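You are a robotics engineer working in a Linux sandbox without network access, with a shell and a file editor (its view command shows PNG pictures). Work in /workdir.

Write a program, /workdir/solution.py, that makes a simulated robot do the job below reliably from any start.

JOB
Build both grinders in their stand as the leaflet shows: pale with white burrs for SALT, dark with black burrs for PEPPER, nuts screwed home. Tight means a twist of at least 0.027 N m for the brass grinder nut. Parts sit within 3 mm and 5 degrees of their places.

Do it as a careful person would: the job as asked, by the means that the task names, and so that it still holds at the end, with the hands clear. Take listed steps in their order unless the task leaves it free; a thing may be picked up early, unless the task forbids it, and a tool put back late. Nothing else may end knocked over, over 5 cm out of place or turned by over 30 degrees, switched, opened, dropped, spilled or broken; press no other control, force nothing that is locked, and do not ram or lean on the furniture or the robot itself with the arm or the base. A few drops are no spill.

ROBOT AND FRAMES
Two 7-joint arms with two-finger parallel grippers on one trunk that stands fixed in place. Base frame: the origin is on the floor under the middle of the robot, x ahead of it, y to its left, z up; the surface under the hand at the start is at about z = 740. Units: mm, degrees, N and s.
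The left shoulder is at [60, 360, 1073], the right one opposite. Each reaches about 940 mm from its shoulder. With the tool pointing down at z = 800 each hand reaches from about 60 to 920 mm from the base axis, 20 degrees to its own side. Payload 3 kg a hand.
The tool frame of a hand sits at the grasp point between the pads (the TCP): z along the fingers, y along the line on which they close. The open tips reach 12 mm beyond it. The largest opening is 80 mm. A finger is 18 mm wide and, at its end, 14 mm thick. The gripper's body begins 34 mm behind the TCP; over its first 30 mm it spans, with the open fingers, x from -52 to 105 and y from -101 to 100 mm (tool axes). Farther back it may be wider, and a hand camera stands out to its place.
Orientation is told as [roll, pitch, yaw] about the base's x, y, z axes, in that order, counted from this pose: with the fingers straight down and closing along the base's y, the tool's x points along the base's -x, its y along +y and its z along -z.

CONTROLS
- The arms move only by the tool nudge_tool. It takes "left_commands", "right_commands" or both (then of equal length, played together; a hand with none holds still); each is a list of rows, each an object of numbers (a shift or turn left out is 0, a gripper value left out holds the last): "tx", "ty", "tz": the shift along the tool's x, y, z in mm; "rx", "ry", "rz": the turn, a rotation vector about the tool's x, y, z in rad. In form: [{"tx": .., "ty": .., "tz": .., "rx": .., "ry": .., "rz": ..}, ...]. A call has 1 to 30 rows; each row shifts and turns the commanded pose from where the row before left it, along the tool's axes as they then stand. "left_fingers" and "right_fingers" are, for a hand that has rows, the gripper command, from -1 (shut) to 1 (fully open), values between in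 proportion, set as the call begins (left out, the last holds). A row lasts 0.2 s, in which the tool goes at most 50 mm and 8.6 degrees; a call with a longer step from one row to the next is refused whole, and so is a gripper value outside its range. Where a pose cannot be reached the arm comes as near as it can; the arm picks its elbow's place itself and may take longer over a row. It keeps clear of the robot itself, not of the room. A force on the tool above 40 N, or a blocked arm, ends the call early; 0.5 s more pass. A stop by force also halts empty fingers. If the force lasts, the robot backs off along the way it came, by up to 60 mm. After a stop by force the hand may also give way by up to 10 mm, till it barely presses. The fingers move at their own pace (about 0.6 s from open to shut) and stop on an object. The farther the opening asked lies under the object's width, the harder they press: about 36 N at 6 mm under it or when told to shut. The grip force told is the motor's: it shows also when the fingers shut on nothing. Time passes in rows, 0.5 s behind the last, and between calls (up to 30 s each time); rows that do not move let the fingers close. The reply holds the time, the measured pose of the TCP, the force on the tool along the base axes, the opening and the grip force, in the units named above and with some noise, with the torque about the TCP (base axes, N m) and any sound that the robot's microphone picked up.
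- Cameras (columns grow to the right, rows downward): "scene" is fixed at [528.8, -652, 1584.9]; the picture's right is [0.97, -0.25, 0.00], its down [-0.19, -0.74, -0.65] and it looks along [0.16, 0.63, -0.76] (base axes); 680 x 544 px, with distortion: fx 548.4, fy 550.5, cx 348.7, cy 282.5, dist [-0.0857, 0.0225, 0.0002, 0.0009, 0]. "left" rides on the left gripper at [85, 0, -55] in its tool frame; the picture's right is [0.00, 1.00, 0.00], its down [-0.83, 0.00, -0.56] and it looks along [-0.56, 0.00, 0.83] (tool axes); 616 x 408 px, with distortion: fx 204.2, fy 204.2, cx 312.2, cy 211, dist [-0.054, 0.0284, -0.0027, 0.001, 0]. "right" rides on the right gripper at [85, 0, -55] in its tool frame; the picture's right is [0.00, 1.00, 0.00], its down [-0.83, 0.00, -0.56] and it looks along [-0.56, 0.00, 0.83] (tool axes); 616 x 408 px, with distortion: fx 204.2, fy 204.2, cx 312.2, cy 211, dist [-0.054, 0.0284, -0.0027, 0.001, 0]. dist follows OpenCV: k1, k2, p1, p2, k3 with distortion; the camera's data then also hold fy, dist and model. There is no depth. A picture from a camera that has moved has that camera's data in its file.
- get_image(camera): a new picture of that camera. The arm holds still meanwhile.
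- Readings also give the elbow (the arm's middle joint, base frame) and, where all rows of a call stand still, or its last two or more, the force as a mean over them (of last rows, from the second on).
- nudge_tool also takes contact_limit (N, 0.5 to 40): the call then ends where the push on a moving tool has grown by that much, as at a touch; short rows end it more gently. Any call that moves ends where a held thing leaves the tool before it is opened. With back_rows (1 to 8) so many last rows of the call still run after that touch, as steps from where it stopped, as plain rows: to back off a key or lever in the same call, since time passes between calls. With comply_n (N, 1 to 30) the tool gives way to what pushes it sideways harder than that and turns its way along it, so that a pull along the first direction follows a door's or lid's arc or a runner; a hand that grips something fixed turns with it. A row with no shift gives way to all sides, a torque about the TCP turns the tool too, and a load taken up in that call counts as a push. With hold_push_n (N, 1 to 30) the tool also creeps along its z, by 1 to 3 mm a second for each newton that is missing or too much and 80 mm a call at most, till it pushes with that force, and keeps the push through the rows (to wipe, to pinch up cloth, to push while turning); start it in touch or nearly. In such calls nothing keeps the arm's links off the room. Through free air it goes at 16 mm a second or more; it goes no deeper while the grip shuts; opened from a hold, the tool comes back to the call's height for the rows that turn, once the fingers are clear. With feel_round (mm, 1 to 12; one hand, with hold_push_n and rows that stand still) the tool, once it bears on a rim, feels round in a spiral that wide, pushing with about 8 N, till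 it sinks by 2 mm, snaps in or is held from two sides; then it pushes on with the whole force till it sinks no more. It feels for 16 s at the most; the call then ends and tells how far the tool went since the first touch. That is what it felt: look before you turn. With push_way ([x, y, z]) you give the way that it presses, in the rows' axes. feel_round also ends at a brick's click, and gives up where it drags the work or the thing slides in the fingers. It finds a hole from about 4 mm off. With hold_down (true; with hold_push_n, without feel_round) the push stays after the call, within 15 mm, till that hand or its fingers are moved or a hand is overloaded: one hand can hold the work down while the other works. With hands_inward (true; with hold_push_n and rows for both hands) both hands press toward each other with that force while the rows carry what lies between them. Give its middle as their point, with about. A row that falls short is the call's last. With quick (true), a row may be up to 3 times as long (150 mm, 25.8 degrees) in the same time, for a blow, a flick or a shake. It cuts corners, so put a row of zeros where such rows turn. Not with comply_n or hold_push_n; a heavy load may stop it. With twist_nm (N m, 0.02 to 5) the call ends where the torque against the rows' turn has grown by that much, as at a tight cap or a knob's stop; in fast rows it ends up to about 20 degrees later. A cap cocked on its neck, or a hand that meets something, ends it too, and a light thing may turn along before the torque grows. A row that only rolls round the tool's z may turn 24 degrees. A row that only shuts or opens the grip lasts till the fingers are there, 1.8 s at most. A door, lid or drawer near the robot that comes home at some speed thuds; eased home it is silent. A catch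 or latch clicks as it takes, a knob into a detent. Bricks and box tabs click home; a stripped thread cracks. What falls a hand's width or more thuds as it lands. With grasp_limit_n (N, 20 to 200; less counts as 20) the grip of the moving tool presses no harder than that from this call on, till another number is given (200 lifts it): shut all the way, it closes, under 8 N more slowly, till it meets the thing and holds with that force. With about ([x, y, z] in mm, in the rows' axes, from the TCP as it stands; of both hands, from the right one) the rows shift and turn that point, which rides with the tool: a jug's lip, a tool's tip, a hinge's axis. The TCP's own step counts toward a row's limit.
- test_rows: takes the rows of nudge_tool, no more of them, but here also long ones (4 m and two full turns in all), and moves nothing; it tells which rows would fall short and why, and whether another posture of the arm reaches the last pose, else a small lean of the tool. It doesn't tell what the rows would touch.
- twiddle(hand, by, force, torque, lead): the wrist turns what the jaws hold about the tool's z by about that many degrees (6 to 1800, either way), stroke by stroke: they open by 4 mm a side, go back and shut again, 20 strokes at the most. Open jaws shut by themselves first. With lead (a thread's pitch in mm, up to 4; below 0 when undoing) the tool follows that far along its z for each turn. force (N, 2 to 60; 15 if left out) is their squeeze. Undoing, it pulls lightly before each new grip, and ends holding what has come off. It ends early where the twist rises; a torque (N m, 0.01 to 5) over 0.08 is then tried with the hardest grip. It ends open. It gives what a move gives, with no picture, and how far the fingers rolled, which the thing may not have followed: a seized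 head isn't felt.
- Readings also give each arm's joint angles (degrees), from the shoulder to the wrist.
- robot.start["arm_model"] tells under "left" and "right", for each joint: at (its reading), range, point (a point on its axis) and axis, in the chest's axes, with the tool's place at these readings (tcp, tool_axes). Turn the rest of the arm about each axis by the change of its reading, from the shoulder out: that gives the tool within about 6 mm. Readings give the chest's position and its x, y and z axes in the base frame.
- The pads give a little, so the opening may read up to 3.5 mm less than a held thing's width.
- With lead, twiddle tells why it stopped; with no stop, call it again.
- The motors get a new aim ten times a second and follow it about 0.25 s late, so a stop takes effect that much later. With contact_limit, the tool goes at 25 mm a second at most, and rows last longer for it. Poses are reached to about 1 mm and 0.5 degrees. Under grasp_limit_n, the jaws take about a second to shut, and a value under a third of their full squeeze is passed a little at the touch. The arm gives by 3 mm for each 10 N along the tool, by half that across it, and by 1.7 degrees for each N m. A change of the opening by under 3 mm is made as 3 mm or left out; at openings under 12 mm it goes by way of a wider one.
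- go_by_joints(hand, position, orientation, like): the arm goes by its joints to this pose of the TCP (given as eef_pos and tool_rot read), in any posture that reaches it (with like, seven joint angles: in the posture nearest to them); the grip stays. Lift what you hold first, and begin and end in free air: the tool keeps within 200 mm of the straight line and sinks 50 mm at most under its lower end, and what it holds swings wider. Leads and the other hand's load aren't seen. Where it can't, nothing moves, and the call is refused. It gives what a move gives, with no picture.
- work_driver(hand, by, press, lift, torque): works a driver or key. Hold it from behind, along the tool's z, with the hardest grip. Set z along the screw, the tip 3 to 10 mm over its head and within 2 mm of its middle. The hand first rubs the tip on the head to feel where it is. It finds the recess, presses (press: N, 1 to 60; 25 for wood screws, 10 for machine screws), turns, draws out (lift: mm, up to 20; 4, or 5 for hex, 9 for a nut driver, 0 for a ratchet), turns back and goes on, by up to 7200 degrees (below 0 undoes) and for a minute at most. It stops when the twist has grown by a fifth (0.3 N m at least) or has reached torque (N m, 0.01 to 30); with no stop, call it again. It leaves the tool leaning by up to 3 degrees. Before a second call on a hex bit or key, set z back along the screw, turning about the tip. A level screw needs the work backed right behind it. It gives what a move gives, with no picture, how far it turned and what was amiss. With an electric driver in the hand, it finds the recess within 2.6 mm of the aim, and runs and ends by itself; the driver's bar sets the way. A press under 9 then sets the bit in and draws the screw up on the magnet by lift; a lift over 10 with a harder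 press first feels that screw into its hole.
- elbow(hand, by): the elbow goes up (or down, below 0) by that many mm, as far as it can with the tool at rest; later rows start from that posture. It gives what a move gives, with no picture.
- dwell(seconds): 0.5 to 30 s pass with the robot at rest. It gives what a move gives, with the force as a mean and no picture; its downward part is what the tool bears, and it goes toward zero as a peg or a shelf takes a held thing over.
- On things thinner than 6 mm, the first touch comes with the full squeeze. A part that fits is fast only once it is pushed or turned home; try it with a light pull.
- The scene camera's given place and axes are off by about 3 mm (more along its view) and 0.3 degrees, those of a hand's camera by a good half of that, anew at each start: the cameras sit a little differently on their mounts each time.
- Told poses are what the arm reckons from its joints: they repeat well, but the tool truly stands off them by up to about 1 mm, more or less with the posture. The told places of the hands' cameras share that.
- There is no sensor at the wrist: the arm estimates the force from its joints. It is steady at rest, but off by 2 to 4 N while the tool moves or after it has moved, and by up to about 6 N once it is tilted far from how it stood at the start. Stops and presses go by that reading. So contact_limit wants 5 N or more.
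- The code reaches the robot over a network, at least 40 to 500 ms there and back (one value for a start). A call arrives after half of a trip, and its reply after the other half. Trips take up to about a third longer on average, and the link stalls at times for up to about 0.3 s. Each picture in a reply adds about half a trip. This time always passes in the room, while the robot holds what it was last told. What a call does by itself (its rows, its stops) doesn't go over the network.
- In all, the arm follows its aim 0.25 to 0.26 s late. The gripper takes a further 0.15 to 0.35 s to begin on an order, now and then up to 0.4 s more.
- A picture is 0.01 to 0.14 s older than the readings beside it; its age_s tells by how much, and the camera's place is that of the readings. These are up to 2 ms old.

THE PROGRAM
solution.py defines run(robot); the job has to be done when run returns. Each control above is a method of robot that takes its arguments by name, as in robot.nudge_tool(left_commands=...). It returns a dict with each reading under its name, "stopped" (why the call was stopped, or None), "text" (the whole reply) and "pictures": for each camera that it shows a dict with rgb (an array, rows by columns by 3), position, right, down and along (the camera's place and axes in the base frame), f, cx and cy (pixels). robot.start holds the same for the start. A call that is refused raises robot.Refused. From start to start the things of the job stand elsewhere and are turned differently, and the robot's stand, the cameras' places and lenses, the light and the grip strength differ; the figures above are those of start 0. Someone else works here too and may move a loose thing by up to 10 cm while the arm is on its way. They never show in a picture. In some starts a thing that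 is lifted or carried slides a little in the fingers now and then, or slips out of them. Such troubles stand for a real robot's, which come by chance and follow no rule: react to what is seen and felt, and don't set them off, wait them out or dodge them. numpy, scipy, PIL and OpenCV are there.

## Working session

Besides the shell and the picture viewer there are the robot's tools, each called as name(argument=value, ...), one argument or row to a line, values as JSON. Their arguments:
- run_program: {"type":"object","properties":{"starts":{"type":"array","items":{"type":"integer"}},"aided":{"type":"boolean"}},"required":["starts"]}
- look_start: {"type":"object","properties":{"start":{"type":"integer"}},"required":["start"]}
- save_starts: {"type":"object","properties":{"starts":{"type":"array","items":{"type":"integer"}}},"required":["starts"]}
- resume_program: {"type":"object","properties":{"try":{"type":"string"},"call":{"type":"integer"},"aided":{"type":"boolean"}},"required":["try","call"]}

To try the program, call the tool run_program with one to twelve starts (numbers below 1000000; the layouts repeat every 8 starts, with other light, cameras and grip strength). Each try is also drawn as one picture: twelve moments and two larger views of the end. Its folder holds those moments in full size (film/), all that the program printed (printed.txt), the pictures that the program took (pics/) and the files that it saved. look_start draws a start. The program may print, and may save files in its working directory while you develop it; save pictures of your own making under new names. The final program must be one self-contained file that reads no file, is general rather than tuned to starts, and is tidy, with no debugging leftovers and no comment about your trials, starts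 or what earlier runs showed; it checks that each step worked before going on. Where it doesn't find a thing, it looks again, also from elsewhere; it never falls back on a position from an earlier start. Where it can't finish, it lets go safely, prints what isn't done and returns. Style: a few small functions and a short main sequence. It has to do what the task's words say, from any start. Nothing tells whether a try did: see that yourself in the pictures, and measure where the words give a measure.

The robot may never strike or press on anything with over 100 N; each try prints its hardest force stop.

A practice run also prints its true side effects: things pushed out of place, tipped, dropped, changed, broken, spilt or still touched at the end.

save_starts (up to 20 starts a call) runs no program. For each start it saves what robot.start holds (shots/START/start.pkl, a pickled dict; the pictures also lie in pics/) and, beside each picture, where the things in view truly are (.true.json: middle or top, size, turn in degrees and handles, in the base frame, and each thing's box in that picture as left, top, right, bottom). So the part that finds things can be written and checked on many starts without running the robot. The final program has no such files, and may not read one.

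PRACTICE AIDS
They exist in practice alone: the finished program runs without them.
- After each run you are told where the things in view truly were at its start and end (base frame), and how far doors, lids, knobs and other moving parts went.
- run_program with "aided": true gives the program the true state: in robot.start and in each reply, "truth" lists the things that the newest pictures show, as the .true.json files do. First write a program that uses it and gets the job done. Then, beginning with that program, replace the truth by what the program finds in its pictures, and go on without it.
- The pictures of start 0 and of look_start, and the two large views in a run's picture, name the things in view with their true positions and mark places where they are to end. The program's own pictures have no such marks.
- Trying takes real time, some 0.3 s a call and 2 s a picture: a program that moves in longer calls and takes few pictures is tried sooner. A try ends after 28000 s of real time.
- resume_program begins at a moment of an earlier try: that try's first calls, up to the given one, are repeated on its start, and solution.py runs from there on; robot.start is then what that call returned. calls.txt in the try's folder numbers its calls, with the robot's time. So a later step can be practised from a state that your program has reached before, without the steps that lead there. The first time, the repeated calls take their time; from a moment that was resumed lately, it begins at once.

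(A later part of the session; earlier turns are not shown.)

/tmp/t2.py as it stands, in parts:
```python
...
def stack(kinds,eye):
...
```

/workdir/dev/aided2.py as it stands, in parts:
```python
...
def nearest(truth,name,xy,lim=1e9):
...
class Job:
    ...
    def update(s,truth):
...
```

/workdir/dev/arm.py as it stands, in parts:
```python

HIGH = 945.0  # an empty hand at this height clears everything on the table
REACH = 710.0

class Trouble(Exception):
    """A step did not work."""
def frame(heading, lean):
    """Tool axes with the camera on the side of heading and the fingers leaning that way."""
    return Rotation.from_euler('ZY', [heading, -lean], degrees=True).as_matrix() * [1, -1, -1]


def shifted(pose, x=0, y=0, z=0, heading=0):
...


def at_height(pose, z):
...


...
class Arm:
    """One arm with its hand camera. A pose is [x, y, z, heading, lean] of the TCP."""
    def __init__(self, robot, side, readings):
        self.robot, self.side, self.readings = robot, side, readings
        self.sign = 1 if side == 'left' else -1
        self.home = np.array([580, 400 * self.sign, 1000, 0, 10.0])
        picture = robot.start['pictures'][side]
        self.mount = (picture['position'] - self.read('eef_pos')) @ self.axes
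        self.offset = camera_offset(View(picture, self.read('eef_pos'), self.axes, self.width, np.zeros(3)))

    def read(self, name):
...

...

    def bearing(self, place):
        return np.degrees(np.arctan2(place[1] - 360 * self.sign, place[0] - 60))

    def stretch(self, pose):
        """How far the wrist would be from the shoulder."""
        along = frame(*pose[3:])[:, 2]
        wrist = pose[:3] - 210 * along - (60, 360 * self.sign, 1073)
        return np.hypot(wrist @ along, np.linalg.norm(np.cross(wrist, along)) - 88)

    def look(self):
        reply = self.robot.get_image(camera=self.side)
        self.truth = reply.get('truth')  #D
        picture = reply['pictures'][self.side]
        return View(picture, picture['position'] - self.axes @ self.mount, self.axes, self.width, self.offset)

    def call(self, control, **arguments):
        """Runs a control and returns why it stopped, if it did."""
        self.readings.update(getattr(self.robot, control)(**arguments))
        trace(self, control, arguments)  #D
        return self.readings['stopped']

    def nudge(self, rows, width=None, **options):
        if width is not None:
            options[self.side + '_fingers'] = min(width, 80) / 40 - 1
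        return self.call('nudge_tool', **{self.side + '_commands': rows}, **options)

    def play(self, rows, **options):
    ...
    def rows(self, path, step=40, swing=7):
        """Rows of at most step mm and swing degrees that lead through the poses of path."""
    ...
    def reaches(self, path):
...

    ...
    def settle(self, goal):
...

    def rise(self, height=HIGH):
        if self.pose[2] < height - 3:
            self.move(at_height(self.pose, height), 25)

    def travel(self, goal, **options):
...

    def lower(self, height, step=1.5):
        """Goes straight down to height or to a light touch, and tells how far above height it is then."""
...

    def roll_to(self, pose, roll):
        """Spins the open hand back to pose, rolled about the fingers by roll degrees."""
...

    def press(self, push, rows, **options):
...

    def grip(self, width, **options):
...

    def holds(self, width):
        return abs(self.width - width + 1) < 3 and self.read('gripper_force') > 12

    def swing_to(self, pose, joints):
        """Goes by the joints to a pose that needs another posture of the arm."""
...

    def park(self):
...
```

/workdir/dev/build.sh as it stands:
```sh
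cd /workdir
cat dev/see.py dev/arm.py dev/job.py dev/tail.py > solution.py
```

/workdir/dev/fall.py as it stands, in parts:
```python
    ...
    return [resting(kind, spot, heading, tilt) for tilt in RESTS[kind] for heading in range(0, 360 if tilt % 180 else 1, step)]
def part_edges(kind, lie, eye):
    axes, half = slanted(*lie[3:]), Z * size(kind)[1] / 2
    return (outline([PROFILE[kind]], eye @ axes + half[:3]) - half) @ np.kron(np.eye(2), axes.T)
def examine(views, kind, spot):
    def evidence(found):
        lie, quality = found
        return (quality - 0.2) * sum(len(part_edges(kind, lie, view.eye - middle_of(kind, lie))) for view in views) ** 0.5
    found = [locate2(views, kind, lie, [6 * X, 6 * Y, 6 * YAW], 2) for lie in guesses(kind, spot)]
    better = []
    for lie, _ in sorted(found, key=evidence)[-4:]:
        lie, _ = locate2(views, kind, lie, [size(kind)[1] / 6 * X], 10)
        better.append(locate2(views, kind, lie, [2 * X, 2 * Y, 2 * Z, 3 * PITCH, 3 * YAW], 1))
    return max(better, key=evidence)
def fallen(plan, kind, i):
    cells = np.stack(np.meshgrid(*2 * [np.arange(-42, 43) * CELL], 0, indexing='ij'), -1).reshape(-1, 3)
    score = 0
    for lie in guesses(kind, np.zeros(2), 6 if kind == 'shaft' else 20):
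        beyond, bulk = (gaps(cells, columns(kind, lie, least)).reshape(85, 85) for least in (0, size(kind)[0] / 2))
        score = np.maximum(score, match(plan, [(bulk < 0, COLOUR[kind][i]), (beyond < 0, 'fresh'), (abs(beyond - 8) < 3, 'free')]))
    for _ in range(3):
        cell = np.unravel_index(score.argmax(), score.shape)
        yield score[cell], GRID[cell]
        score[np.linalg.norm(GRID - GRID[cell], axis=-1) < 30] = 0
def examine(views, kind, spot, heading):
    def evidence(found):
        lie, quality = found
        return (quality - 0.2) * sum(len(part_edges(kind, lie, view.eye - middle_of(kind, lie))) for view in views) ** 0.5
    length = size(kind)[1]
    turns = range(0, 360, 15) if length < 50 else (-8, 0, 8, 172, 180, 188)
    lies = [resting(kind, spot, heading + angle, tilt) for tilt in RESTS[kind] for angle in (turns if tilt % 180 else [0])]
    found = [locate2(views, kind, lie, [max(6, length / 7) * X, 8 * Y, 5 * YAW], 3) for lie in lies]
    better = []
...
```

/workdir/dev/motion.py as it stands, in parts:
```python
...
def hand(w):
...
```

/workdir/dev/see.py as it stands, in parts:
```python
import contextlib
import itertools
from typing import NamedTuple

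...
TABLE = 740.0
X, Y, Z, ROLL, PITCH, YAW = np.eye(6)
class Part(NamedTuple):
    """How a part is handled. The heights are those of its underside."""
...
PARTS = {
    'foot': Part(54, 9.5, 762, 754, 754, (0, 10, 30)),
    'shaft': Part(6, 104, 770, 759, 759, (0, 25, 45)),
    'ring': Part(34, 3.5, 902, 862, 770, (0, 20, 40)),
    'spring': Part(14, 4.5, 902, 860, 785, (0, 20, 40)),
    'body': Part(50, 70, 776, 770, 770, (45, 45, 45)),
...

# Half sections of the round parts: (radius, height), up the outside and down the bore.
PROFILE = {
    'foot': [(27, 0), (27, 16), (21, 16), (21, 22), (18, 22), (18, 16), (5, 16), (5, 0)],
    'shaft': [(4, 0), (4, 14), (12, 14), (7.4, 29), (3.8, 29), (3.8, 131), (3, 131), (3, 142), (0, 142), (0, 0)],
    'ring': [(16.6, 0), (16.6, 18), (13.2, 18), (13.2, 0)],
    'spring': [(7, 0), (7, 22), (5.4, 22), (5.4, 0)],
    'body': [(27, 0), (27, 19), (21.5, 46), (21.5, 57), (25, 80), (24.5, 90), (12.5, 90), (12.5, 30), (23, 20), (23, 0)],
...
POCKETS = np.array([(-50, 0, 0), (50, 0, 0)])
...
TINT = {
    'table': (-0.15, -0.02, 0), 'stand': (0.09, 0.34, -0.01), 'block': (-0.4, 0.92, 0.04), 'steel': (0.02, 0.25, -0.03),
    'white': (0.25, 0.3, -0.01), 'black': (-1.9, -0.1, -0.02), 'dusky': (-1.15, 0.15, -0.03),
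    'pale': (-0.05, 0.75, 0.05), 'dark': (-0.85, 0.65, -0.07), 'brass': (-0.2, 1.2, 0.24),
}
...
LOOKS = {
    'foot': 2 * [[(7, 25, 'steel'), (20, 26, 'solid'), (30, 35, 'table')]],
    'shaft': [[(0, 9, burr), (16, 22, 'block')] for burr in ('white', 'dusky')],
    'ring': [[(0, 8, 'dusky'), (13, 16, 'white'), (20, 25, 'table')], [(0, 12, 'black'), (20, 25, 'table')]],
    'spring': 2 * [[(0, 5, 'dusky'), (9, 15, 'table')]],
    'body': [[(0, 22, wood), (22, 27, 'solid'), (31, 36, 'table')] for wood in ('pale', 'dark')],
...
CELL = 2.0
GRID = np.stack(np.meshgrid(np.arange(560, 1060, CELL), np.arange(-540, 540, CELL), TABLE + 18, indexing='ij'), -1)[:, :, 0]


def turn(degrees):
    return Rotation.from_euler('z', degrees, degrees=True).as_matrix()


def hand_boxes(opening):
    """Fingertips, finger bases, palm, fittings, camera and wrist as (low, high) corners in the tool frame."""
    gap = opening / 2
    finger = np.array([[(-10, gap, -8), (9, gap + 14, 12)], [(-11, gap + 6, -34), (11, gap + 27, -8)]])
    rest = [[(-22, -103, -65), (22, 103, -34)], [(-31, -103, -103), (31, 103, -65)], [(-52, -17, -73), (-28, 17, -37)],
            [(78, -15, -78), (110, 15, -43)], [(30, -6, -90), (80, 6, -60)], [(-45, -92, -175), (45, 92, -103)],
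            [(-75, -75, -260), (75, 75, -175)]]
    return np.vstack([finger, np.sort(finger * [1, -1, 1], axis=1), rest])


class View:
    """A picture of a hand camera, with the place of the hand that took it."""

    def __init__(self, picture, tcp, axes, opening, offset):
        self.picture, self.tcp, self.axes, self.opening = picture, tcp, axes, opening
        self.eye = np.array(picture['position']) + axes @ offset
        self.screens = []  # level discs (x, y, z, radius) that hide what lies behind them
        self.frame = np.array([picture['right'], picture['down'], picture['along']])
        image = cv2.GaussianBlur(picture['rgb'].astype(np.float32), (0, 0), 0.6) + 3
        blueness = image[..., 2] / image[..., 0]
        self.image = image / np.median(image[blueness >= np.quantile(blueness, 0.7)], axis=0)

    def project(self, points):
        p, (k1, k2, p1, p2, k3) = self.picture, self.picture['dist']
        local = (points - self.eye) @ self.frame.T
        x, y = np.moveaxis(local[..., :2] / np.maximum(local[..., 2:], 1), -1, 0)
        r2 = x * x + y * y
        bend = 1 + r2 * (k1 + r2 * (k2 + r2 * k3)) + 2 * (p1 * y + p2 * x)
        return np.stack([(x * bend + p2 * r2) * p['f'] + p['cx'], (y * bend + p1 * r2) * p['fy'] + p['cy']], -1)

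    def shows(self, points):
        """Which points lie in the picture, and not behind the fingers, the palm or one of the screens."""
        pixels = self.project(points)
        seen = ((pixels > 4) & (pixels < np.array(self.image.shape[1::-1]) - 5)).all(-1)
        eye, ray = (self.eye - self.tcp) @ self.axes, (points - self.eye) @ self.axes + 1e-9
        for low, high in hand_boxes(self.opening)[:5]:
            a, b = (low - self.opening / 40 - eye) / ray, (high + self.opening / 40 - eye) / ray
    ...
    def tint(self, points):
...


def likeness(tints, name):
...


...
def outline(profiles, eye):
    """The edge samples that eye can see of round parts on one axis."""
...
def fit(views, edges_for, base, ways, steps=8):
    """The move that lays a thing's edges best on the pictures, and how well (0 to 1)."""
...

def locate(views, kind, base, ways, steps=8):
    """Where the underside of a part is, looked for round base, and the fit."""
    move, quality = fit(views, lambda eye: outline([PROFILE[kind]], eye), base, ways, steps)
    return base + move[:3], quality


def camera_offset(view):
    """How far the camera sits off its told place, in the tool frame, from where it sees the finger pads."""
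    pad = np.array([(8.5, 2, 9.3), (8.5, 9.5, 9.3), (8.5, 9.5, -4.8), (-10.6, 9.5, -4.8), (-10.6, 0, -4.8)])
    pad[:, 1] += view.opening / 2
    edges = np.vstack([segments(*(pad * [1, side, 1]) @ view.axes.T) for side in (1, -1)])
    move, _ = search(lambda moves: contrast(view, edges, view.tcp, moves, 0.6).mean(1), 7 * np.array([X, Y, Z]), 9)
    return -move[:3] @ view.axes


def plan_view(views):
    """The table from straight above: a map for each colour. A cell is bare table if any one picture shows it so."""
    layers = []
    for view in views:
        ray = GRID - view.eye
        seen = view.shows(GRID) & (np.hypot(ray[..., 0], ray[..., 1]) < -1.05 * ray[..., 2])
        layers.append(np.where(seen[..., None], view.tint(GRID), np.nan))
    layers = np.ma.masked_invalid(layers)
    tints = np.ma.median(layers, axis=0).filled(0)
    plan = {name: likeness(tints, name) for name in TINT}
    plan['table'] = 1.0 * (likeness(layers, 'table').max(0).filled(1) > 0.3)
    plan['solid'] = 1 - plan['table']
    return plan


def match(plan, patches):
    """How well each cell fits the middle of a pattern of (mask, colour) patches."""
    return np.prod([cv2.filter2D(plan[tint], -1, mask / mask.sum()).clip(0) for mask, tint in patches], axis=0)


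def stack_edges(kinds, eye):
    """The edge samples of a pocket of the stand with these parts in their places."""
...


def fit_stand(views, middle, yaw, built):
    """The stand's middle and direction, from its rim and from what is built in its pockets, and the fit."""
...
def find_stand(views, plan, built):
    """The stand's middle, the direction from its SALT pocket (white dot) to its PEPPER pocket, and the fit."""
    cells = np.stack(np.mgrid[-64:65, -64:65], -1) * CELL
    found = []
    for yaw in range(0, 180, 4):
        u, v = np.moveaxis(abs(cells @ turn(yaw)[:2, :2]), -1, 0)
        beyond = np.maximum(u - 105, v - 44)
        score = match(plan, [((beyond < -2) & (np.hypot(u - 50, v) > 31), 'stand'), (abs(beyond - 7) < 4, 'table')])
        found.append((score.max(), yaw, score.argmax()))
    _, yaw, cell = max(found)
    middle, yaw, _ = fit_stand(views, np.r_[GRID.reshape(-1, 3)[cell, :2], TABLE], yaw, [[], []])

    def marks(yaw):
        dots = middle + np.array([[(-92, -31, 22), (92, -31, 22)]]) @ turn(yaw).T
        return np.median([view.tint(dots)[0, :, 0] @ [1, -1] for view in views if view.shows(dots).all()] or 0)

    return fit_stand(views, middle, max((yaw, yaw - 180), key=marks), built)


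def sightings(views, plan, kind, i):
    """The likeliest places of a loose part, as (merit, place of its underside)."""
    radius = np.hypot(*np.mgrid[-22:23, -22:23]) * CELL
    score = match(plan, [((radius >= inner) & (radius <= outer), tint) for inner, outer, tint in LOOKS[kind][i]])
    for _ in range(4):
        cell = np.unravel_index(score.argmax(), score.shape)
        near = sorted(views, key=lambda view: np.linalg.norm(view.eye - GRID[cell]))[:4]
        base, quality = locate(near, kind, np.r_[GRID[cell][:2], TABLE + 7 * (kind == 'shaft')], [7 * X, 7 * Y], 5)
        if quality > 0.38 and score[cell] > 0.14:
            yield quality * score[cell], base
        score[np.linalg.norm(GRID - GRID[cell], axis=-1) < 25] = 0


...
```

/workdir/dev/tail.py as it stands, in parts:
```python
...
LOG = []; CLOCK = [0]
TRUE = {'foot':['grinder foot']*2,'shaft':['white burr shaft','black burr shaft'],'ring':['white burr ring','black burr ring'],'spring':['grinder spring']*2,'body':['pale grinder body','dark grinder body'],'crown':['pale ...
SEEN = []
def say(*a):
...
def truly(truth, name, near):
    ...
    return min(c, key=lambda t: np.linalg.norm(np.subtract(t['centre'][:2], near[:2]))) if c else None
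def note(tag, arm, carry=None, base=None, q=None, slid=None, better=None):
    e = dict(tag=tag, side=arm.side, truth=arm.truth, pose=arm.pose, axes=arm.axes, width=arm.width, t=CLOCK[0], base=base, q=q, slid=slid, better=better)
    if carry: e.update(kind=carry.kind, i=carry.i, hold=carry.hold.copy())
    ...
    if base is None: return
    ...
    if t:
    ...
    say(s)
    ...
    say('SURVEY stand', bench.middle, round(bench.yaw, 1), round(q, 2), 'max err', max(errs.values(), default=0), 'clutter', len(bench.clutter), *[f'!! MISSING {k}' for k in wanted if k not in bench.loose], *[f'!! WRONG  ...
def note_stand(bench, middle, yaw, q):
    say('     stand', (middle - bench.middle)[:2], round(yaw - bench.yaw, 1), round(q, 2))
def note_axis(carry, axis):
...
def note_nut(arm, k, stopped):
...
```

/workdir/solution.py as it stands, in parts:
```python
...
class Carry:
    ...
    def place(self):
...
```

```bash
cd /workdir; cat > /tmp/ed.py <<'E'
s=open('dev/see.py').read()
def sub(a,b,new):
    global s
    i=s.index(a); j=s.index(b,i) if b else len(s); s=s[:i]+new+s[j:]
s=s.replace("import contextlib\nimport itertools","import contextlib\nimport functools\nimport itertools")
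s=s.replace("'shaft': Part(6,","'shaft': Part(7,")
s=s.replace("[[(0, 8, 'dusky'), (13, 16, 'white'), (20, 25, 'table')]","[[(13, 16, 'white'), (0, 8, 'dusky'), (20, 25, 'table')]")
s=s.replace("""# Half sections of""","""# For a part that has fallen over: the tilts at which it can lie, and the heights along it where it can be gripped.
RESTS = {
    'foot': (0, 90, 180), 'shaft': (60, 70, 80, 87, 94, 102), 'ring': (0, 90), 'spring': (0, 90), 'body': (0, 92, 180),
    'crown': (0, 39, 60, 90, 115, 138, 180), 'nut': (0, 46, 89, 135, 180),
}
GRIPS = {
    'foot': (9,), 'shaft': (45, 65, 85, 105, 120), 'ring': (9, 13), 'spring': (11, 15), 'body': (10, 51, 80),
    'crown': (22,), 'nut': (8, 11),
}

# Half sections of""")
sub("def turn(degrees)","def hand_boxes",'''def turn(degrees):
    return Rotation.from_euler('z', degrees, degrees=True).as_matrix()


def slanted(heading, tilt):
    """Axes whose z is tilted toward heading. A lie is [x, y, z, heading, tilt] of a part's underside and axis."""
    return Rotation.from_euler('ZY', [heading, tilt], degrees=True).as_matrix()


def upright(place, height, heading=0):
    return np.r_[place[:2], height, heading, 0]


def size(kind):
    """Radius and height of a part."""
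    return np.max(PROFILE[kind], axis=0)


def middle_of(kind, lie):
    return lie[:3] + slanted(*lie[3:])[:, 2] * size(kind)[1] / 2


def resting(kind, spot, heading, tilt):
    """The lie of a part on the table with its middle over spot."""
    lie = np.array([0, 0, TABLE - (PROFILE[kind] @ slanted(0, abs(tilt))[2, ::2]).min(), heading, tilt])
    lie[:2] = spot[:2] - middle_of(kind, lie)[:2]
    return lie


@functools.cache
def sections(kind):
    """(radius, height) at short steps up the outside of a part."""
    outside = np.array(PROFILE[kind][:np.argmax(PROFILE[kind], axis=0)[1] + 1], float)
    return np.vstack([np.linspace(a, b, int((b - a)[1] / 6) + 2) for a, b in itertools.pairwise(outside)])


def columns(kind, lie, least=0):
    """Upright cylinders (x, y, radius, top) that cover a part, or its sections of at least this radius."""
    axes = slanted(*lie[3:])
    radius, height = sections(kind)[sections(kind)[:, 0] >= least].T
    narrow = np.maximum(radius * abs(axes[2, 2]), 3)
    side = np.linspace(-1, 1, 11)[:, None] * (radius - narrow)
    x, y, z = np.moveaxis(lie[:3] + side[..., None] * axes[:, 1] + height[:, None] * axes[:, 2], -1, 0)
    top = z + abs(axes[2, 0]) * np.sqrt(radius ** 2 - side ** 2)
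    return np.unique(np.stack([x, y, narrow + 0 * x, top], -1).reshape(-1, 4).round(1), axis=0)


def gaps(points, obstacles):
    """How far each point is from the nearest of the upright cylinders (x, y, radius, top)."""
    beside = np.hypot(points[:, :1] - obstacles[:, 0], points[:, 1:2] - obstacles[:, 1]) - obstacles[:, 2]
    return np.maximum(beside, points[:, 2:3] - obstacles[:, 3]).min(1, initial=np.inf)


''')
sub("def locate(","def camera_offset",'''def part_edges(kind, lie, eye):
    """The edge samples of a part that eye can see, both counted from the part's middle."""
    axes, half = slanted(*lie[3:]), Z * size(kind)[1] / 2
    return (outline([PROFILE[kind]], eye @ axes + half[:3]) - half) @ np.kron(np.eye(2), axes.T)


def locate(views, kind, lie, ways, steps=8):
    """How a part lies, looked for round lie in the given ways (X is along its heading), and the fit."""
    middle, headed = middle_of(kind, lie), np.kron(np.eye(2), turn(lie[3]))
    move, quality = fit(views, functools.partial(part_edges, kind, lie), middle, ways @ headed.T, steps)
    lie = lie + np.r_[0, 0, 0, move @ YAW, move @ headed @ PITCH]
    lie[:3] += middle + move[:3] - middle_of(kind, lie)
    return lie, quality


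def examine(views, kind, spot, heading):
    """Tries all the ways in which a part can rest at spot, and returns the best lie and its fit."""
    def evidence(found):
        lie, quality = found
        return (quality - 0.2) * sum(len(part_edges(kind, lie, view.eye - middle_of(kind, lie))) for view in views) ** 0.5

    length = size(kind)[1]
    turns = range(0, 360, 15) if length < 50 else (-8, 0, 8, 172, 180, 188)
    lies = [resting(kind, spot, heading + angle, tilt) for tilt in RESTS[kind] for angle in (turns if tilt % 180 else [0])]
    rough = sorted((locate(views, kind, lie, [max(7, length / 7) * X, 7 * Y, 5 * YAW], 3) for lie in lies), key=evidence)
    slid = [locate(views, kind, lie, [np.r_[slanted(0, lie[4])[:, 2], 0, 0, 0] * length / 3], 20) for lie, _ in rough[-6:]]
    lie, quality = max((locate(views, kind, lie, [2 * X, 2 * Y, 2 * Z, 3 * PITCH, 3 * YAW], 1) for lie, _ in slid), key=evidence)
    return resting(kind, middle_of(kind, lie), 0, 0) if abs(lie[4]) < 20 else lie, quality


''')
sub("def plan_view","def match",'''def plan_view(views, height):
    """A level cut through the things from straight above: a map for each colour, and for where there is anything."""
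    layers, cells = [], GRID + (0, 0, height)
    for view in views:
        ray = cells - view.eye
        seen = view.shows(cells) & (np.hypot(ray[..., 0], ray[..., 1]) < -1.05 * ray[..., 2])
        layers.append(np.where(seen[..., None], view.tint(cells), np.nan))
    layers = np.ma.masked_invalid(layers)
    tints, hidden = np.ma.median(layers, axis=0).filled(0), likeness(layers, 'table') < 0.3
    plan = {name: likeness(tints, name) for name in TINT}
    plan['hidden'] = hidden.mean(0).filled(0)  # the share of the pictures that do not show bare table
    plan['solid'] = 1.0 * (plan['hidden'] == 1)
    plan['table'] = 1 - plan['solid']
    return plan


def covered(obstacles, margin):
    """The map of the cells that lie within margin of the upright cylinders."""
    mask = np.zeros(GRID.shape[:2])
    for x, y, radius, _ in np.int32((obstacles + (-GRID[0, 0, 0], -GRID[0, 0, 1], margin, 0)) / CELL + 0.5).tolist():
        cv2.circle(mask, (y, x), radius, 1, -1)
    return mask


''')
s=s.replace("np.arange(-540, 540, CELL), TABLE + 18, indexing","np.arange(-540, 540, CELL), TABLE, indexing")
s=s.replace("middle, yaw, _ = fit_stand(views, np.r_[GRID.reshape(-1, 3)[cell, :2], TABLE], yaw, [[], []])","middle, yaw, _ = fit_stand(views, GRID.reshape(-1, 3)[cell], yaw, [[], []])")
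sub("def sightings",None,'''def nearest(views, place, count=4):
    return sorted(views, key=lambda view: np.linalg.norm(view.eye - place[:3]))[:count]


def peaks(score, least):
    """The cells of the highest peaks of a map."""
    for _ in range(4):
        cell = np.unravel_index(score.argmax(), score.shape)
        if score[cell] > least:
            yield cell
        score = score * (np.linalg.norm(GRID - GRID[cell], axis=-1) > 25)


def seen_standing(views, plan, kind, i):
    """The likeliest places where a part stands, as (merit, lie)."""
    radius = np.hypot(*np.mgrid[-22:23, -22:23]) * CELL
    score = match(plan, [((radius >= inner) & (radius <= outer), tint) for inner, outer, tint in LOOKS[kind][i]])
    for cell in peaks(score, 0.14):
        lie = upright(GRID[cell], TABLE + 7 * (kind == 'shaft'))
        lie, quality = locate(nearest(views, lie), kind, lie, [7 * X, 7 * Y], 5)
        if quality > 0.38:
            yield quality * score[cell], lie


def seen_lying(views, plan, known, kind, i):
    """The likeliest places where a part lies, outside the map of what is known, as (merit, lie)."""
    fresh = (plan['hidden'] - known).clip(0)
    maps = {'colour': plan[LOOKS[kind][i][0][2]], 'fresh': fresh, 'free': 1 - fresh}
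    cells, scores = np.mgrid[-42:43, -42:43, :1].reshape(3, -1).T * CELL, []
    for heading in range(0, 360, 6):
        lie = resting(kind, np.zeros(2), heading, 90)
        whole, bulk = (gaps(cells, columns(kind, lie, least)).reshape(85, 85) for least in (0, size(kind)[0] / 2))
        scores.append(match(maps, [(bulk < 0, 'colour'), (whole < 0, 'fresh'), (abs(whole - 9) < 3, 'free')]))
    score, heading = np.max(scores, axis=0), 6 * np.argmax(scores, axis=0)
    for cell in peaks(score, 0.04):
        lie, quality = examine(nearest(views, GRID[cell]), kind, GRID[cell], heading[cell])
        if quality > 0.35:
            yield quality * score[cell], lie


def gone(view, kind, lie):
    """Whether the picture plainly shows bare table where a part was."""
    radius, height = max(PROFILE[kind])
    points = lie[:3] + [slanted(*lie[3:]) @ turn(angle) @ (0.7 * radius, 0, height) for angle in range(0, 360, 15)]
    ray = lie[:3] - view.eye
    plain = np.hypot(*ray[:2]) < -ray[2] and view.shows(points).all()
    return plain and (likeness(view.tint(points[None]), 'table') > 0.4).mean() > 0.65


def present(views, kind, lie, span=2):
    """Whether the pictures show a part in this lie."""
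    views = nearest(views, lie)
    return locate(views, kind, lie, [span * X, span * Y, span * Z], 2)[1] > 0.33 and not gone(views[0], kind, lie)
''')
open('dev/see.py','w').write(s)

s=open('dev/arm.py').read()
s=s.replace("HIGH = 945.0  # an empty hand at this height clears everything on the table\nREACH = 710.0","""CLEAR = 915.0  # nothing on the table is as tall as this
HIGH = 945.0  # where an empty hand travels
REACH = 710.0  # from shoulder to wrist""")
s=s.replace("    return Rotation.from_euler('ZY', [heading, -lean], degrees=True).as_matrix() * [1, -1, -1]\n",'''    return slanted(heading, -lean) * [1, -1, -1]


@functools.cache
def hand_points(opening):
    points = []
    for low, high in hand_boxes(opening):
        step = 8 + abs(high[2]) / 8
        points += itertools.product(*[np.linspace(a, b, int((b - a) / step) + 2) for a, b in zip(low, high)])
    return np.array(points)


def depth(lean):
    """How far the hand reaches below the TCP."""
    return -(hand_points(0) @ frame(0, lean)[2]).min()
''')
s=s.replace("        self.home = np.array","        self.shoulder = np.array([60, 360 * self.sign, 1073])\n        self.home = np.array")
sub("    def bearing","    def look",'''    def bearing(self, place):
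        return np.degrees(np.arctan2(place[1] - self.shoulder[1], place[0] - self.shoulder[0]))

    def facing(self, place, angle, lean):
        """The pose at place with its heading angle degrees outward of the line from the shoulder."""
        return np.r_[place[:3], self.bearing(place) + self.sign * angle, lean]

    def wrist(self, pose):
        along = frame(*pose[3:])[:, 2]
        behind = pose[:3] - 210 * along
        aside = np.cross(along, np.cross(self.shoulder - behind, along))
        return behind + 88 * aside / np.linalg.norm(aside)

    def spans(self, *poses):
        return all(np.linalg.norm(self.wrist(pose) - self.shoulder) < REACH for pose in poses)

    def room(self, pose, opening, obstacles):
        """How far hand and wrist stay from the obstacles, up to 15 mm; 0 if the pose is out of reach or too low."""
        if not self.spans(pose) or pose[2] - depth(pose[4]) < TABLE + 1:
            return 0
        near = obstacles[np.linalg.norm(obstacles[:, :2] - pose[:2], axis=1) < 240]
        points = hand_points(round(opening)) @ frame(*pose[3:]).T + pose[:3]
        points = points[points[:, 2] < near[:, 3].max(initial=0) + 15]
        return min(gaps(points, near).min(initial=15), gaps(self.wrist(pose)[None], obstacles)[0] - 60)

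''')
s=s.replace("""        return self.readings['stopped']
""","""        stopped = self.readings['stopped'] or ''
        if 'left the tool' in stopped:
            raise Trouble(f'it slipped out of the {self.side} hand')
        return stopped
""")
s=s.replace("""        if self.pose[2] < height - 3:""","""        height = max(height, CLEAR + 10 + depth(self.pose[4]))
        if self.pose[2] < height - 3:""")
s=s.replace("return abs(self.width - width + 1) < 3 and","return abs(self.width - width + 1) < slack and").replace("def holds(self, width):","def holds(self, width, slack=3.5):")
open('dev/arm.py','w').write(s)
E
python /tmp/ed.py
cat > dev/job.py <<'E'


NAMES = ('SALT', 'PEPPER')
SURVEY = ((610, 110), (725, 110), (830, 110), (840, 340), (725, 340), (610, 340))
SWEEP = (25, 50, 25, 0, -19, -38, -19, 0)
ALOFT = 1110.0  # where an arm has room to change its posture


class Bench:
    """The arms and what is known of the table: the stand, what is built in it, the loose parts and the clutter."""

    def __init__(self, robot):
        readings = dict(robot.start)
        self.arms = [Arm(robot, side, readings) for side in ('left', 'right')]
        self.built, self.tight = [[], []], [False, False]
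        self.loose = {}  # the lie of each loose part, by (kind, grinder)
        self.middle = self.yaw = self.clutter = self.scenery = None

    def pocket(self, i):
        return self.middle + turn(self.yaw) @ POCKETS[i]

    def seat(self, kind, i):
        return upright(self.pocket(i), PARTS[kind].seat)

    def missing(self):
        return [(kind, i) for kind in PARTS for i in (0, 1) if kind not in self.built[i] and (kind, i) not in self.loose]

    def obstacles(self, but_part=None, but_pocket=None):
        """The parts and the stand as upright cylinders (x, y, radius, top)."""
        found = [columns(kind, lie) for (kind, i), lie in self.loose.items() if (kind, i) != but_part]
        found += [columns(kind, self.seat(kind, i)) for i in {0, 1} - {but_pocket} for kind in self.built[i]]
        if but_pocket is None:
            slab = itertools.product(np.linspace(-97, 97, 15), np.linspace(-36, 36, 6), [0])
            found += [(*(self.middle + turn(self.yaw) @ cell)[:2], 10, TABLE + 22) for cell in slab]
        return np.vstack([np.empty((0, 4)), *found])

    def surroundings(self, but_part=None):
        return np.vstack([self.obstacles(but_part), self.clutter])

    def arms_for(self, place):
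        """Both arms, first the one on this side of the stand."""
        return self.arms if place[1] > self.middle[1] else self.arms[::-1]

    def make_room_for(self, arm):
        for other in self.arms:
            if other is not arm:
                other.park()

    def overview(self, x, y, z):
        """Pictures of the whole table, from places shifted by x, y and z."""
        for arm in self.arms:
            self.make_room_for(arm)
            for spot in SURVEY:
                arm.travel(np.array([spot[0] + x, (spot[1] + y) * arm.sign, 950 + z, 0, 22]), width=80)
                yield arm.look()
                note('survey', arm)  #D

    def close_ups(self, spot):
        """Pictures of a spot from all round, each from as low as the hand can go."""
        arm, obstacles = self.arms_for(spot)[0], self.surroundings()
        self.make_room_for(arm)
        for angle in (-20, 50, 120, 190):
            poses = [arm.facing(np.r_[spot[:2], z], angle, lean) for z in range(810, 940, 20) for lean in (0, 20, -20, 40)]
            pose = next((pose for pose in poses if arm.room(pose, 80, obstacles) > 14), None)
            if pose is not None and arm.reaches([at_height(pose, HIGH), pose]):
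                arm.travel(at_height(pose, HIGH), width=80)
                arm.move(pose)
                yield arm.look()
                note('close', arm)  #D
        arm.rise()

    def survey(self):
        """Looks the table over with both hand cameras, and again from elsewhere if something is missing."""
        for shift in ((0, 0, 0), (-50, -50, 15), (-25, 60, 30)):
            views = list(self.overview(*shift))
            plan = plan_view(views, 18)
            middle, yaw, quality = find_stand(views, plan, self.built)
            if quality > 0.28:
                self.middle, self.yaw = middle, yaw
                self.loose = {key: lie for key, lie in self.loose.items() if present(views, key[0], lie)}
                self.find_missing(views, plan)
                self.mark_clutter(plan)
                note_survey(self, quality)  #D
                if not self.missing():
                    break
        if self.middle is None:
            raise Trouble('the stand is not in sight')
        if self.scenery is None:
            self.scenery = cv2.dilate(plan['hidden'], np.ones((5, 5))) * (1 - covered(self.obstacles(), 8))
            self.pair_off()

    def find_missing(self, views, plan):
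        """Gives each missing part the best sighting on a free place. After a mishap it may lie, or be in its grinder."""
        mishap, wanted = self.scenery is not None, self.missing()
        found = [(*sighting, key) for key in wanted for sighting in seen_standing(views, plan, *key)]
        if mishap and wanted:
            low, known = plan_view(views, 12), np.maximum(self.scenery, covered(self.obstacles(), 2))
            found += [(*sighting, key) for key in wanted for sighting in seen_lying(views, low, known, *key)]
        for _, lie, (kind, i) in sorted(found, key=lambda sighting: -sighting[0]):
            spot = middle_of(kind, lie)
            if (kind, i) not in self.loose and gaps(spot[None] * [1, 1, 0], self.obstacles())[0] > size(kind)[0] / 2:
                self.loose[kind, i] = lie
                if mishap and (kind != 'shaft' or lie[4]):
                    self.inspect((kind, i), nearest(views, spot, 2))
        for kind, i in self.missing():
            if mishap and list(PARTS).index(kind) == len(self.built[i]) and present(views, kind, self.seat(kind, i), 4):
                self.built[i].append(kind)

    def inspect(self, key, views=()):
        """Looks closely at how a part lies, and forgets it if it is not there."""
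        spot = middle_of(key[0], self.loose[key])
        views = [*views, *self.close_ups(spot)]
        heading = self.loose.pop(key)[3]
        if views:
            lie, quality = examine(views, key[0], spot, heading)
            note_lie(key, lie, quality, len(views))  #D
            if quality > 0.33:
                self.loose[key] = lie

    def pair_off(self):
        """Of two parts that are alike, each grinder gets the one on its side."""
        for kind in ('foot', 'spring', 'nut'):
            if (kind, 0) in self.loose and (kind, 1) in self.loose:
                pair = self.loose[kind, 0], self.loose[kind, 1]
                self.loose[kind, 0], self.loose[kind, 1] = sorted(pair, key=lambda lie: lie[:3] @ turn(self.yaw)[:, 0])

    def mark_clutter(self, plan):
        """Whatever else covers the table is an obstacle, taken to be the taller the wider it is."""
        inset = CELL * cv2.distanceTransform(np.uint8(plan['solid']), cv2.DIST_L2, 3)
        other = ((inset > 3) & (covered(self.obstacles(), 10) == 0))[::5, ::5]
        inset = inset[::5, ::5][other]
        self.clutter = np.c_[GRID[::5, ::5, :2][other], 8 + 0 * inset, TABLE + (2.5 * inset - 30).clip(20)]

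    def free_spots(self, arm, but_part):
        """The roomiest places on the table within easy reach of an arm."""
        spots = np.array(list(itertools.product(range(670, 800, 30), range(100, 420, 30), [0]))) * [1, arm.sign, 1]
        return spots[np.argsort(-gaps(spots, self.surroundings(but_part)))[:6]]

    def sight_stand(self, views):
        middle, yaw, quality = fit_stand(views, self.middle, self.yaw, self.built)
        note_stand(self, middle, yaw, quality)  #D
        if quality < 0.26:
            raise Trouble('the stand is not where it was')
        self.middle, self.yaw = middle, yaw

    def axis(self, view, i):
        """Where grinder i stands, measured on what is built of it."""
        if not self.built[i]:
            return self.pocket(i)
        move, quality = fit([view], lambda eye: stack_edges(self.built[i], eye), self.pocket(i), [2.5 * X, 2.5 * Y], 5)
        say('     stack', move[:2], round(quality, 2))  #D
        return self.pocket(i) + move[:3] * (quality > 0.35)


class Carry:
    """One part on its way from the hand's pose take to the pose put, in its grinder or on the table."""

    def __init__(self, bench, arm, key, take, lie, width, opening):
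        self.bench, self.arm, self.key, self.take, self.width, self.opening = bench, arm, key, take, width, opening
        self.kind, self.i = key
        self.part, self.fallen = PARTS[self.kind], lie[4] != 0
        self.put = self.high = self.to_table = None
        self.hold_as(take, lie)

    def hold_as(self, pose, lie):
        self.slant = pose[4] + lie[4]  # the hand's lean at which the part is upright
        self.hold = (lie - pose)[:3] @ slanted(*lie[3:])  # from the TCP to the part's underside, in the part's axes

    def part_at(self, pose):
        angles = pose[3], self.slant - pose[4]
        return np.r_[pose[:3] + slanted(*angles) @ self.hold, angles]

    def hand_at(self, lie):
        return np.r_[lie[:3] - slanted(*lie[3:]) @ self.hold, lie[3], (self.slant - lie[4] + 180) % 360 - 180]

    def over(self, axis, height):
        """The hand's pose that has the part upright on axis with its underside at height."""
        return self.hand_at(upright(axis, height, self.put[3]))

    def aim(self, put, to_table, *others):
        """Takes put as the goal, and tells whether the arm can make the whole way and the other poses."""
        self.put, self.to_table = put, to_table
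        below = [pose[2] - self.part_at(pose)[2] for pose in (self.take, put)]
        self.high = max(HIGH, CLEAR + max(*below, depth(put[4]) + 10) + 10 * self.fallen)
        above = at_height(self.take, self.high)
        self.bench.make_room_for(self.arm)
        return self.arm.reaches([above, self.take, above, at_height(put, self.high), *others, put])

    def sight(self, lie, span):
        """How the part lies, after checking that neither it nor a neighbour has been moved."""
        view = self.arm.look()
        found, quality = locate([view], self.kind, lie, [span * X, span * Y])
        note('hover' if span > 4 else 'low', self.arm, self, found, quality)  #D
        if quality < 0.28 or any(gone(view, kind, other) for (kind, _), other in self.bench.loose.items()):
            raise Trouble('a part has been moved')
        self.take = shifted(self.take, *(found - lie)[:2])
        return found

    def watch(self, tag):
        """Measures how the part sits in the fingers, and returns the picture with the part screened off."""
        view = self.arm.look()
        pose = np.r_[view.tcp, self.arm.pose[3:]]
        expected = self.part_at(pose)
        lever = (middle_of(self.kind, expected) - view.tcp) @ turn(pose[3])
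        swing = PITCH + np.r_[np.cross([0, np.radians(1), 0], lever), 0, 0, 0]
        lie, quality = locate([view], self.kind, expected, [10 * swing if self.fallen else 1.5 * X, 1.5 * Y], 6)
        slid, better = locate([view], self.kind, expected, [8 * X, 12 * Z])
        note(tag, self.arm, self, lie, quality, slid, better)  #D
        if better > quality + 0.06:
            lie, quality = slid, better
        if quality < 0.25 or not self.arm.holds(self.width):
            raise Trouble('it is not held well')
        self.hold_as(pose, np.r_[lie[:3], pose[3], lie[4]])
        radius, height = size(self.kind)
        view.screens = [(*(lie[:3] + z * slanted(*lie[3:])[:, 2]), radius + 1) for z in np.linspace(0, height, 12)]
        return view

    def pick(self):
        arm, lie = self.arm, self.bench.loose[self.key]
        clear = columns(self.kind, lie)[:, 3].max() + 8 + depth(self.take[4]) - self.take[2]
        arm.travel(at_height(self.take, HIGH), width=self.opening)
        lie = self.sight(lie, 3 if self.fallen else 7)
        arm.move(shifted(self.take, z=clear), 25)
        self.sight(lie, 1.5 if self.fallen else 3)
        arm.settle(shifted(self.take, z=clear - 4))
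        if arm.lower(self.take[2], 4) > 3:
            raise Trouble('the fingers do not get round it')
        arm.grip(0)
        lie, self.take = self.part_at(self.take), arm.pose
        self.hold_as(np.r_[self.take[:3], 0, self.slant - lie[4]], lie)
        self.hold[1] = 0
        say('   grip', arm.width, self.width, self.hold)  #D
        if not self.to_table:
            self.watch('gripped')
        elif not arm.holds(self.width, 3 + self.width / 5):
            raise Trouble('it is not held well')
        arm.move(shifted(self.take, z=20), 5)
        arm.rise(self.high)

    def lookout(self, height):
        """A pose from which the camera has the grinder in view."""
        pose = self.put if self.put[4] >= 0 else self.arm.facing(self.put, 0, 25)
        return at_height(shifted(pose, *turn(pose[3])[:2, 0] * -75), height)

    def line_up(self):
        """Brings the part just over what it goes onto, and returns the hand's pose there."""
        arm, bench, entry = self.arm, self.bench, self.part.entry
        arm.travel(self.lookout(self.high))
        far = self.watch('target')
        bench.sight_stand([far])
        axis = bench.axis(far, self.i)
        arm.move(at_height(self.over(axis, 0), self.high))
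        arm.move(self.over(axis, entry + 7), 20)
        near = self.watch('entry')
        if entry < 800:
            bench.sight_stand([far, near])
            axis = bench.axis(near, self.i)
        note_axis(self, axis)  #D
        return self.over(axis, entry + 3)

    def push(self, height):
        """Lowers the part, and tells whether its underside got down to height."""
        miss = self.arm.lower(height - 4 - self.hold[2]) - 4
        say('     push', round(miss, 1), self.arm.pose, self.arm.read('contact_force'))  #D
        return miss < 2

    def insert(self, above):
        """Lowers the part onto the grinder; where it lands on a rim, it tries ever farther to each side."""
        for reach, count in ((0, 1), (1, 6), (2, 8), (3, 12)):
            for angle in np.arange(count) * 360 / count:
                self.arm.settle(shifted(above, *turn(angle)[:2, 0] * reach))
                if self.push(self.part.stop):
                    return
                self.arm.move(at_height(self.arm.pose, above[2]), 10)
        raise Trouble('it does not go in')

    def key_on(self):
        """Turns the crown to and fro on the shaft until it drops over the square, and lowers it."""
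        arm, middle = self.arm, np.r_[self.arm.pose[:3], self.put[3], self.slant]
        for angle in 3 * SWEEP:
            if arm.pose[2] + self.hold[2] < self.part.stop - 3.5:
                break
            arm.press(5, arm.rows([arm.facing(at_height(middle, arm.pose[2]), angle, self.slant)], swing=4))
            say('     key', angle, arm.pose)  #D
        arm.move(at_height(middle, arm.pose[2]))
        if not self.push(self.part.seat):
            raise Trouble('it does not go onto the square')

    def let_go(self):
        self.arm.grip(self.width + 14)
        self.arm.rise()

    def install(self):
        """Puts the part in its grinder and looks whether it is in its place."""
        arm, bench = self.arm, self.bench
        self.insert(self.line_up())
        if self.kind == 'crown':
            self.key_on()
        self.let_go()
        del bench.loose[self.key]
        arm.travel(self.lookout(HIGH))
        view = arm.look()
        lie, quality = locate([view], self.kind, bench.seat(*self.key), [3 * X, 3 * Y], 4)
        note('check', arm, self, lie, quality)  #D
        if quality < 0.3:
            raise Trouble('it is not seen in its place')
        bench.built[self.i].append(self.kind)

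    def set_down(self, pose):
        self.arm.travel(at_height(pose, self.high))
        self.arm.move(shifted(pose, z=25), 20)
        self.arm.settle(shifted(pose, z=20))
        self.arm.lower(pose[2] - 3)

    def carry_out(self):
        self.pick()
        if not self.to_table:
            return self.install()
        self.set_down(self.put)
        self.let_go()
        self.bench.loose[self.key] = self.part_at(self.put)
        self.bench.inspect(self.key)

    def give_up(self):
        """Sets the part down where it was, if the hand still has it, and clears the hand."""
        if self.arm.holds(self.width, self.width - 3) and np.linalg.norm(self.arm.pose - self.take) > 3:
            with contextlib.suppress(Trouble):
                self.set_down(self.take)
        self.let_go()
        self.bench.loose.pop(self.key, None)


def best_first(options):
    return sorted(options, key=lambda option: -option[0])


def plan_fitting(bench, key):
    """A carry that takes a standing part straight to its grinder, if there is one."""
    (kind, i), lie = key, bench.loose[key]
    part, opening = PARTS[kind], PARTS[kind].width + 16
    seat = upright(bench.pocket(i), part.seat if kind == 'crown' else part.stop)
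    round_part, round_seat = bench.surroundings(key), bench.obstacles(key, i)

    def roomy_poses(arm, lie, lean, obstacles):
        above = part.tips + 12 * np.cos(np.radians(lean)) + 9 * np.sin(np.radians(lean))
        poses = {angle: arm.facing(shifted(lie, z=above), angle, lean) for angle in range(-20, 200, 10)}
        rooms = {angle: arm.room(pose, opening, obstacles) for angle, pose in poses.items()}
        return best_first((room - abs(angle) / 50, poses[angle]) for angle, room in rooms.items() if room > 0)[:3]

    for arm in bench.arms_for(lie):
        options = []
        for lean in range(part.leans[0], part.leans[2] + 1, 5):
            takes, puts = roomy_poses(arm, lie, lean, round_part), roomy_poses(arm, seat, lean, round_seat)
            for (a, take), (b, put) in itertools.product(takes, puts):
                ends = [arm.facing(shifted(put, z=37), angle, lean) for angle in (min(SWEEP), max(SWEEP)) if kind == 'crown']
                if arm.spans(*ends):
                    options.append((min(a, b) + (a + b) / 10 - abs(lean - part.leans[1]) / 12, take, put, ends))
        for _, take, put, ends in best_first(options)[:60]:
            carry = Carry(bench, arm, key, take, upright(lie, lie[2], take[3]), part.width, opening)
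            if carry.aim(put, False, *ends):
                return carry


def grasps(bench, arm, key):
    """The ways to take a part across its axis however it lies, as (merit, carry). The jaws line up a slender part."""
    kind, lie = key[0], bench.loose[key]
    up, own, others = slanted(*lie[3:])[:, 2], columns(kind, lie), bench.surroundings(key)
    most_skew = 0.45 if size(kind)[1] > 3 * size(kind)[0] else 0.1
    for height, angle, lean in itertools.product(GRIPS[kind], range(-20, 280, 10), range(-35, 51, 5)):
        point = lie[:3] + height * up
        take = arm.facing(np.r_[point[:2], max(point[2], TABLE + 1.5 + depth(lean))], angle, lean)
        ahead, skew, _ = up @ turn(take[3])
        if abs(skew) < most_skew and take[2] - point[2] < 13:
            width = 2 * max(radius for radius, level in sections(kind) if abs(level - height) < 8)
            opening = min(80, (width + 20 * abs(skew)) / np.sqrt(1 - skew ** 2) + 10)
            if arm.room(take, opening, own) > 0 and (room := arm.room(take, opening, others)) > 0:
                angles = take[3], np.degrees(np.arctan2(ahead, up[2]))
                lined_up = np.r_[point - height * slanted(*angles)[:, 2], angles]
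                merit = min(room, 8) - 12 * abs(skew) - (take[2] - point[2]) / 4 - abs(lean - 10) / 40 - angle / 200
                yield merit, Carry(bench, arm, key, take, lined_up, width, opening)


def landings(bench, carry, tilt):
    """The hand's poses that put a part down at this tilt on a free spot; a shaft can only stand in its foot."""
    arm, obstacles = carry.arm, bench.surroundings(carry.key)
    if carry.kind == 'shaft' and tilt == 0:
        poses = [carry.hand_at(arm.facing(bench.seat(*carry.key), angle, 0)) for angle in range(100, 270, 10)]
        rooms = [(arm.room(pose, carry.opening, obstacles) - abs(k - 8) / 5, pose) for k, pose in enumerate(poses)]
        yield from [pose for room, pose in best_first(rooms) if room > 3]
        return
    for spot, angle in itertools.product(bench.free_spots(arm, carry.key), (90, 60, 120, 30, 150, 0, 180)):
        lie = resting(carry.kind, spot, arm.bearing(spot) + arm.sign * angle, tilt)
        pose, body = carry.hand_at(lie), columns(carry.kind, lie)
        pose[2] = max(pose[2], TABLE + 1.5 + depth(pose[4]))
        if (gaps(body * [1, 1, 0, 0], obstacles) - body[:, 2]).min() > 20 and arm.room(pose, carry.width + 14, obstacles) > 8:
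            yield pose


def plan_rescue(bench, key):
    """A carry that stands a part up, or turns it part of the way, or at least takes it to a free spot."""
    options = []
    for rank, arm in enumerate(bench.arms_for(bench.loose[key])):
        for merit, carry in grasps(bench, arm, key):
            now = carry.slant - carry.take[4]
            tilts = (94, -94) if carry.kind == 'shaft' else (0, 7, -7, 14, -14, 90, -90, 97, -97, 104, -104, now)
            if carry.kind == 'shaft' and -60 <= carry.slant <= -35 and carry.hold[2] < -100:
                options.append((merit - 6 * rank, carry, 0))
            for tilt in tilts:
                pose = carry.hand_at(resting(carry.kind, np.zeros(2), 0, tilt))
                fall = max(0, TABLE + 1.5 + depth(pose[4]) - pose[2])
                if fall < 4 and -55 < pose[4] < 62:
                    options.append((merit - 6 * rank - fall / 2 - abs(tilt) / 4, carry, tilt))
    for _, carry, tilt in best_first(options)[:40]:
        for put in itertools.islice(landings(bench, carry, tilt), 3):
            if carry.aim(put, carry.kind != 'shaft' or tilt != 0):
                return carry


def plan_next(bench, key):
    """The next carry on the way to fitting a part: its own, or one that clears a neighbour away."""
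    def distance(other):
        body = columns(key[0], bench.loose[key])
        return (gaps(body * [1, 1, 0, 0], columns(other[0], bench.loose[other])) - body[:, 2]).min()

    if bench.loose[key][4] == 0 and (carry := plan_fitting(bench, key)):
        return carry
    for other in sorted(bench.loose, key=distance)[:4]:
        if distance(other) < 50 and (other[0] != 'shaft' or bench.loose[other][4]) and (carry := plan_rescue(bench, other)):
            return carry
    raise Trouble(f'no hand gets at the {key[0]} for {NAMES[key[1]]}')


def fit_part(bench, kind, i):
    """Puts one part in its place; after a mishap it looks the table over and starts anew."""
    for _ in range(10):
        if (kind, i) in bench.missing():
            bench.survey()
        if kind in bench.built[i]:
            return
        if (kind, i) not in bench.loose:
            raise Trouble(f'the {kind} for {NAMES[i]} is not in sight')
        carry = plan_next(bench, (kind, i))
        say('PLAN', carry.key, carry.arm.side, carry.take, carry.put, 'table' * carry.to_table, carry.hold, round(carry.slant))  #D
        try:
            carry.carry_out()
        except Trouble as trouble:
            print(f'The {carry.kind} for {NAMES[carry.i]}: {trouble}')
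            say('!! TROUBLE', trouble)  #D
            carry.give_up()
            bench.survey()
    if kind not in bench.built[i]:
        raise Trouble(f'the {kind} for {NAMES[i]} could not be fitted')


@contextlib.contextmanager
def crown_held(arm, axis, heading):
    """Holds the crown from the side, with the fingers pointing along heading, so that the shaft cannot turn."""
    pose = np.r_[axis[:2], 872, heading + 180 * arm.sign, -84]
    along = np.r_[frame(*pose[3:])[:, 2], 0, 0]
    before = pose - 98 * along
    arm.travel(at_height(arm.home, ALOFT), width=78)
    arm.swing_to(at_height(before, ALOFT), [95, 90, -75, 80, -40, 40, 95])
    try:
        arm.move(before, 25)
        arm.settle(pose - 43 * along)
        arm.move(pose - 8 * along, 6, contact_limit=7)
        arm.grip(0, grasp_limit_n=20)
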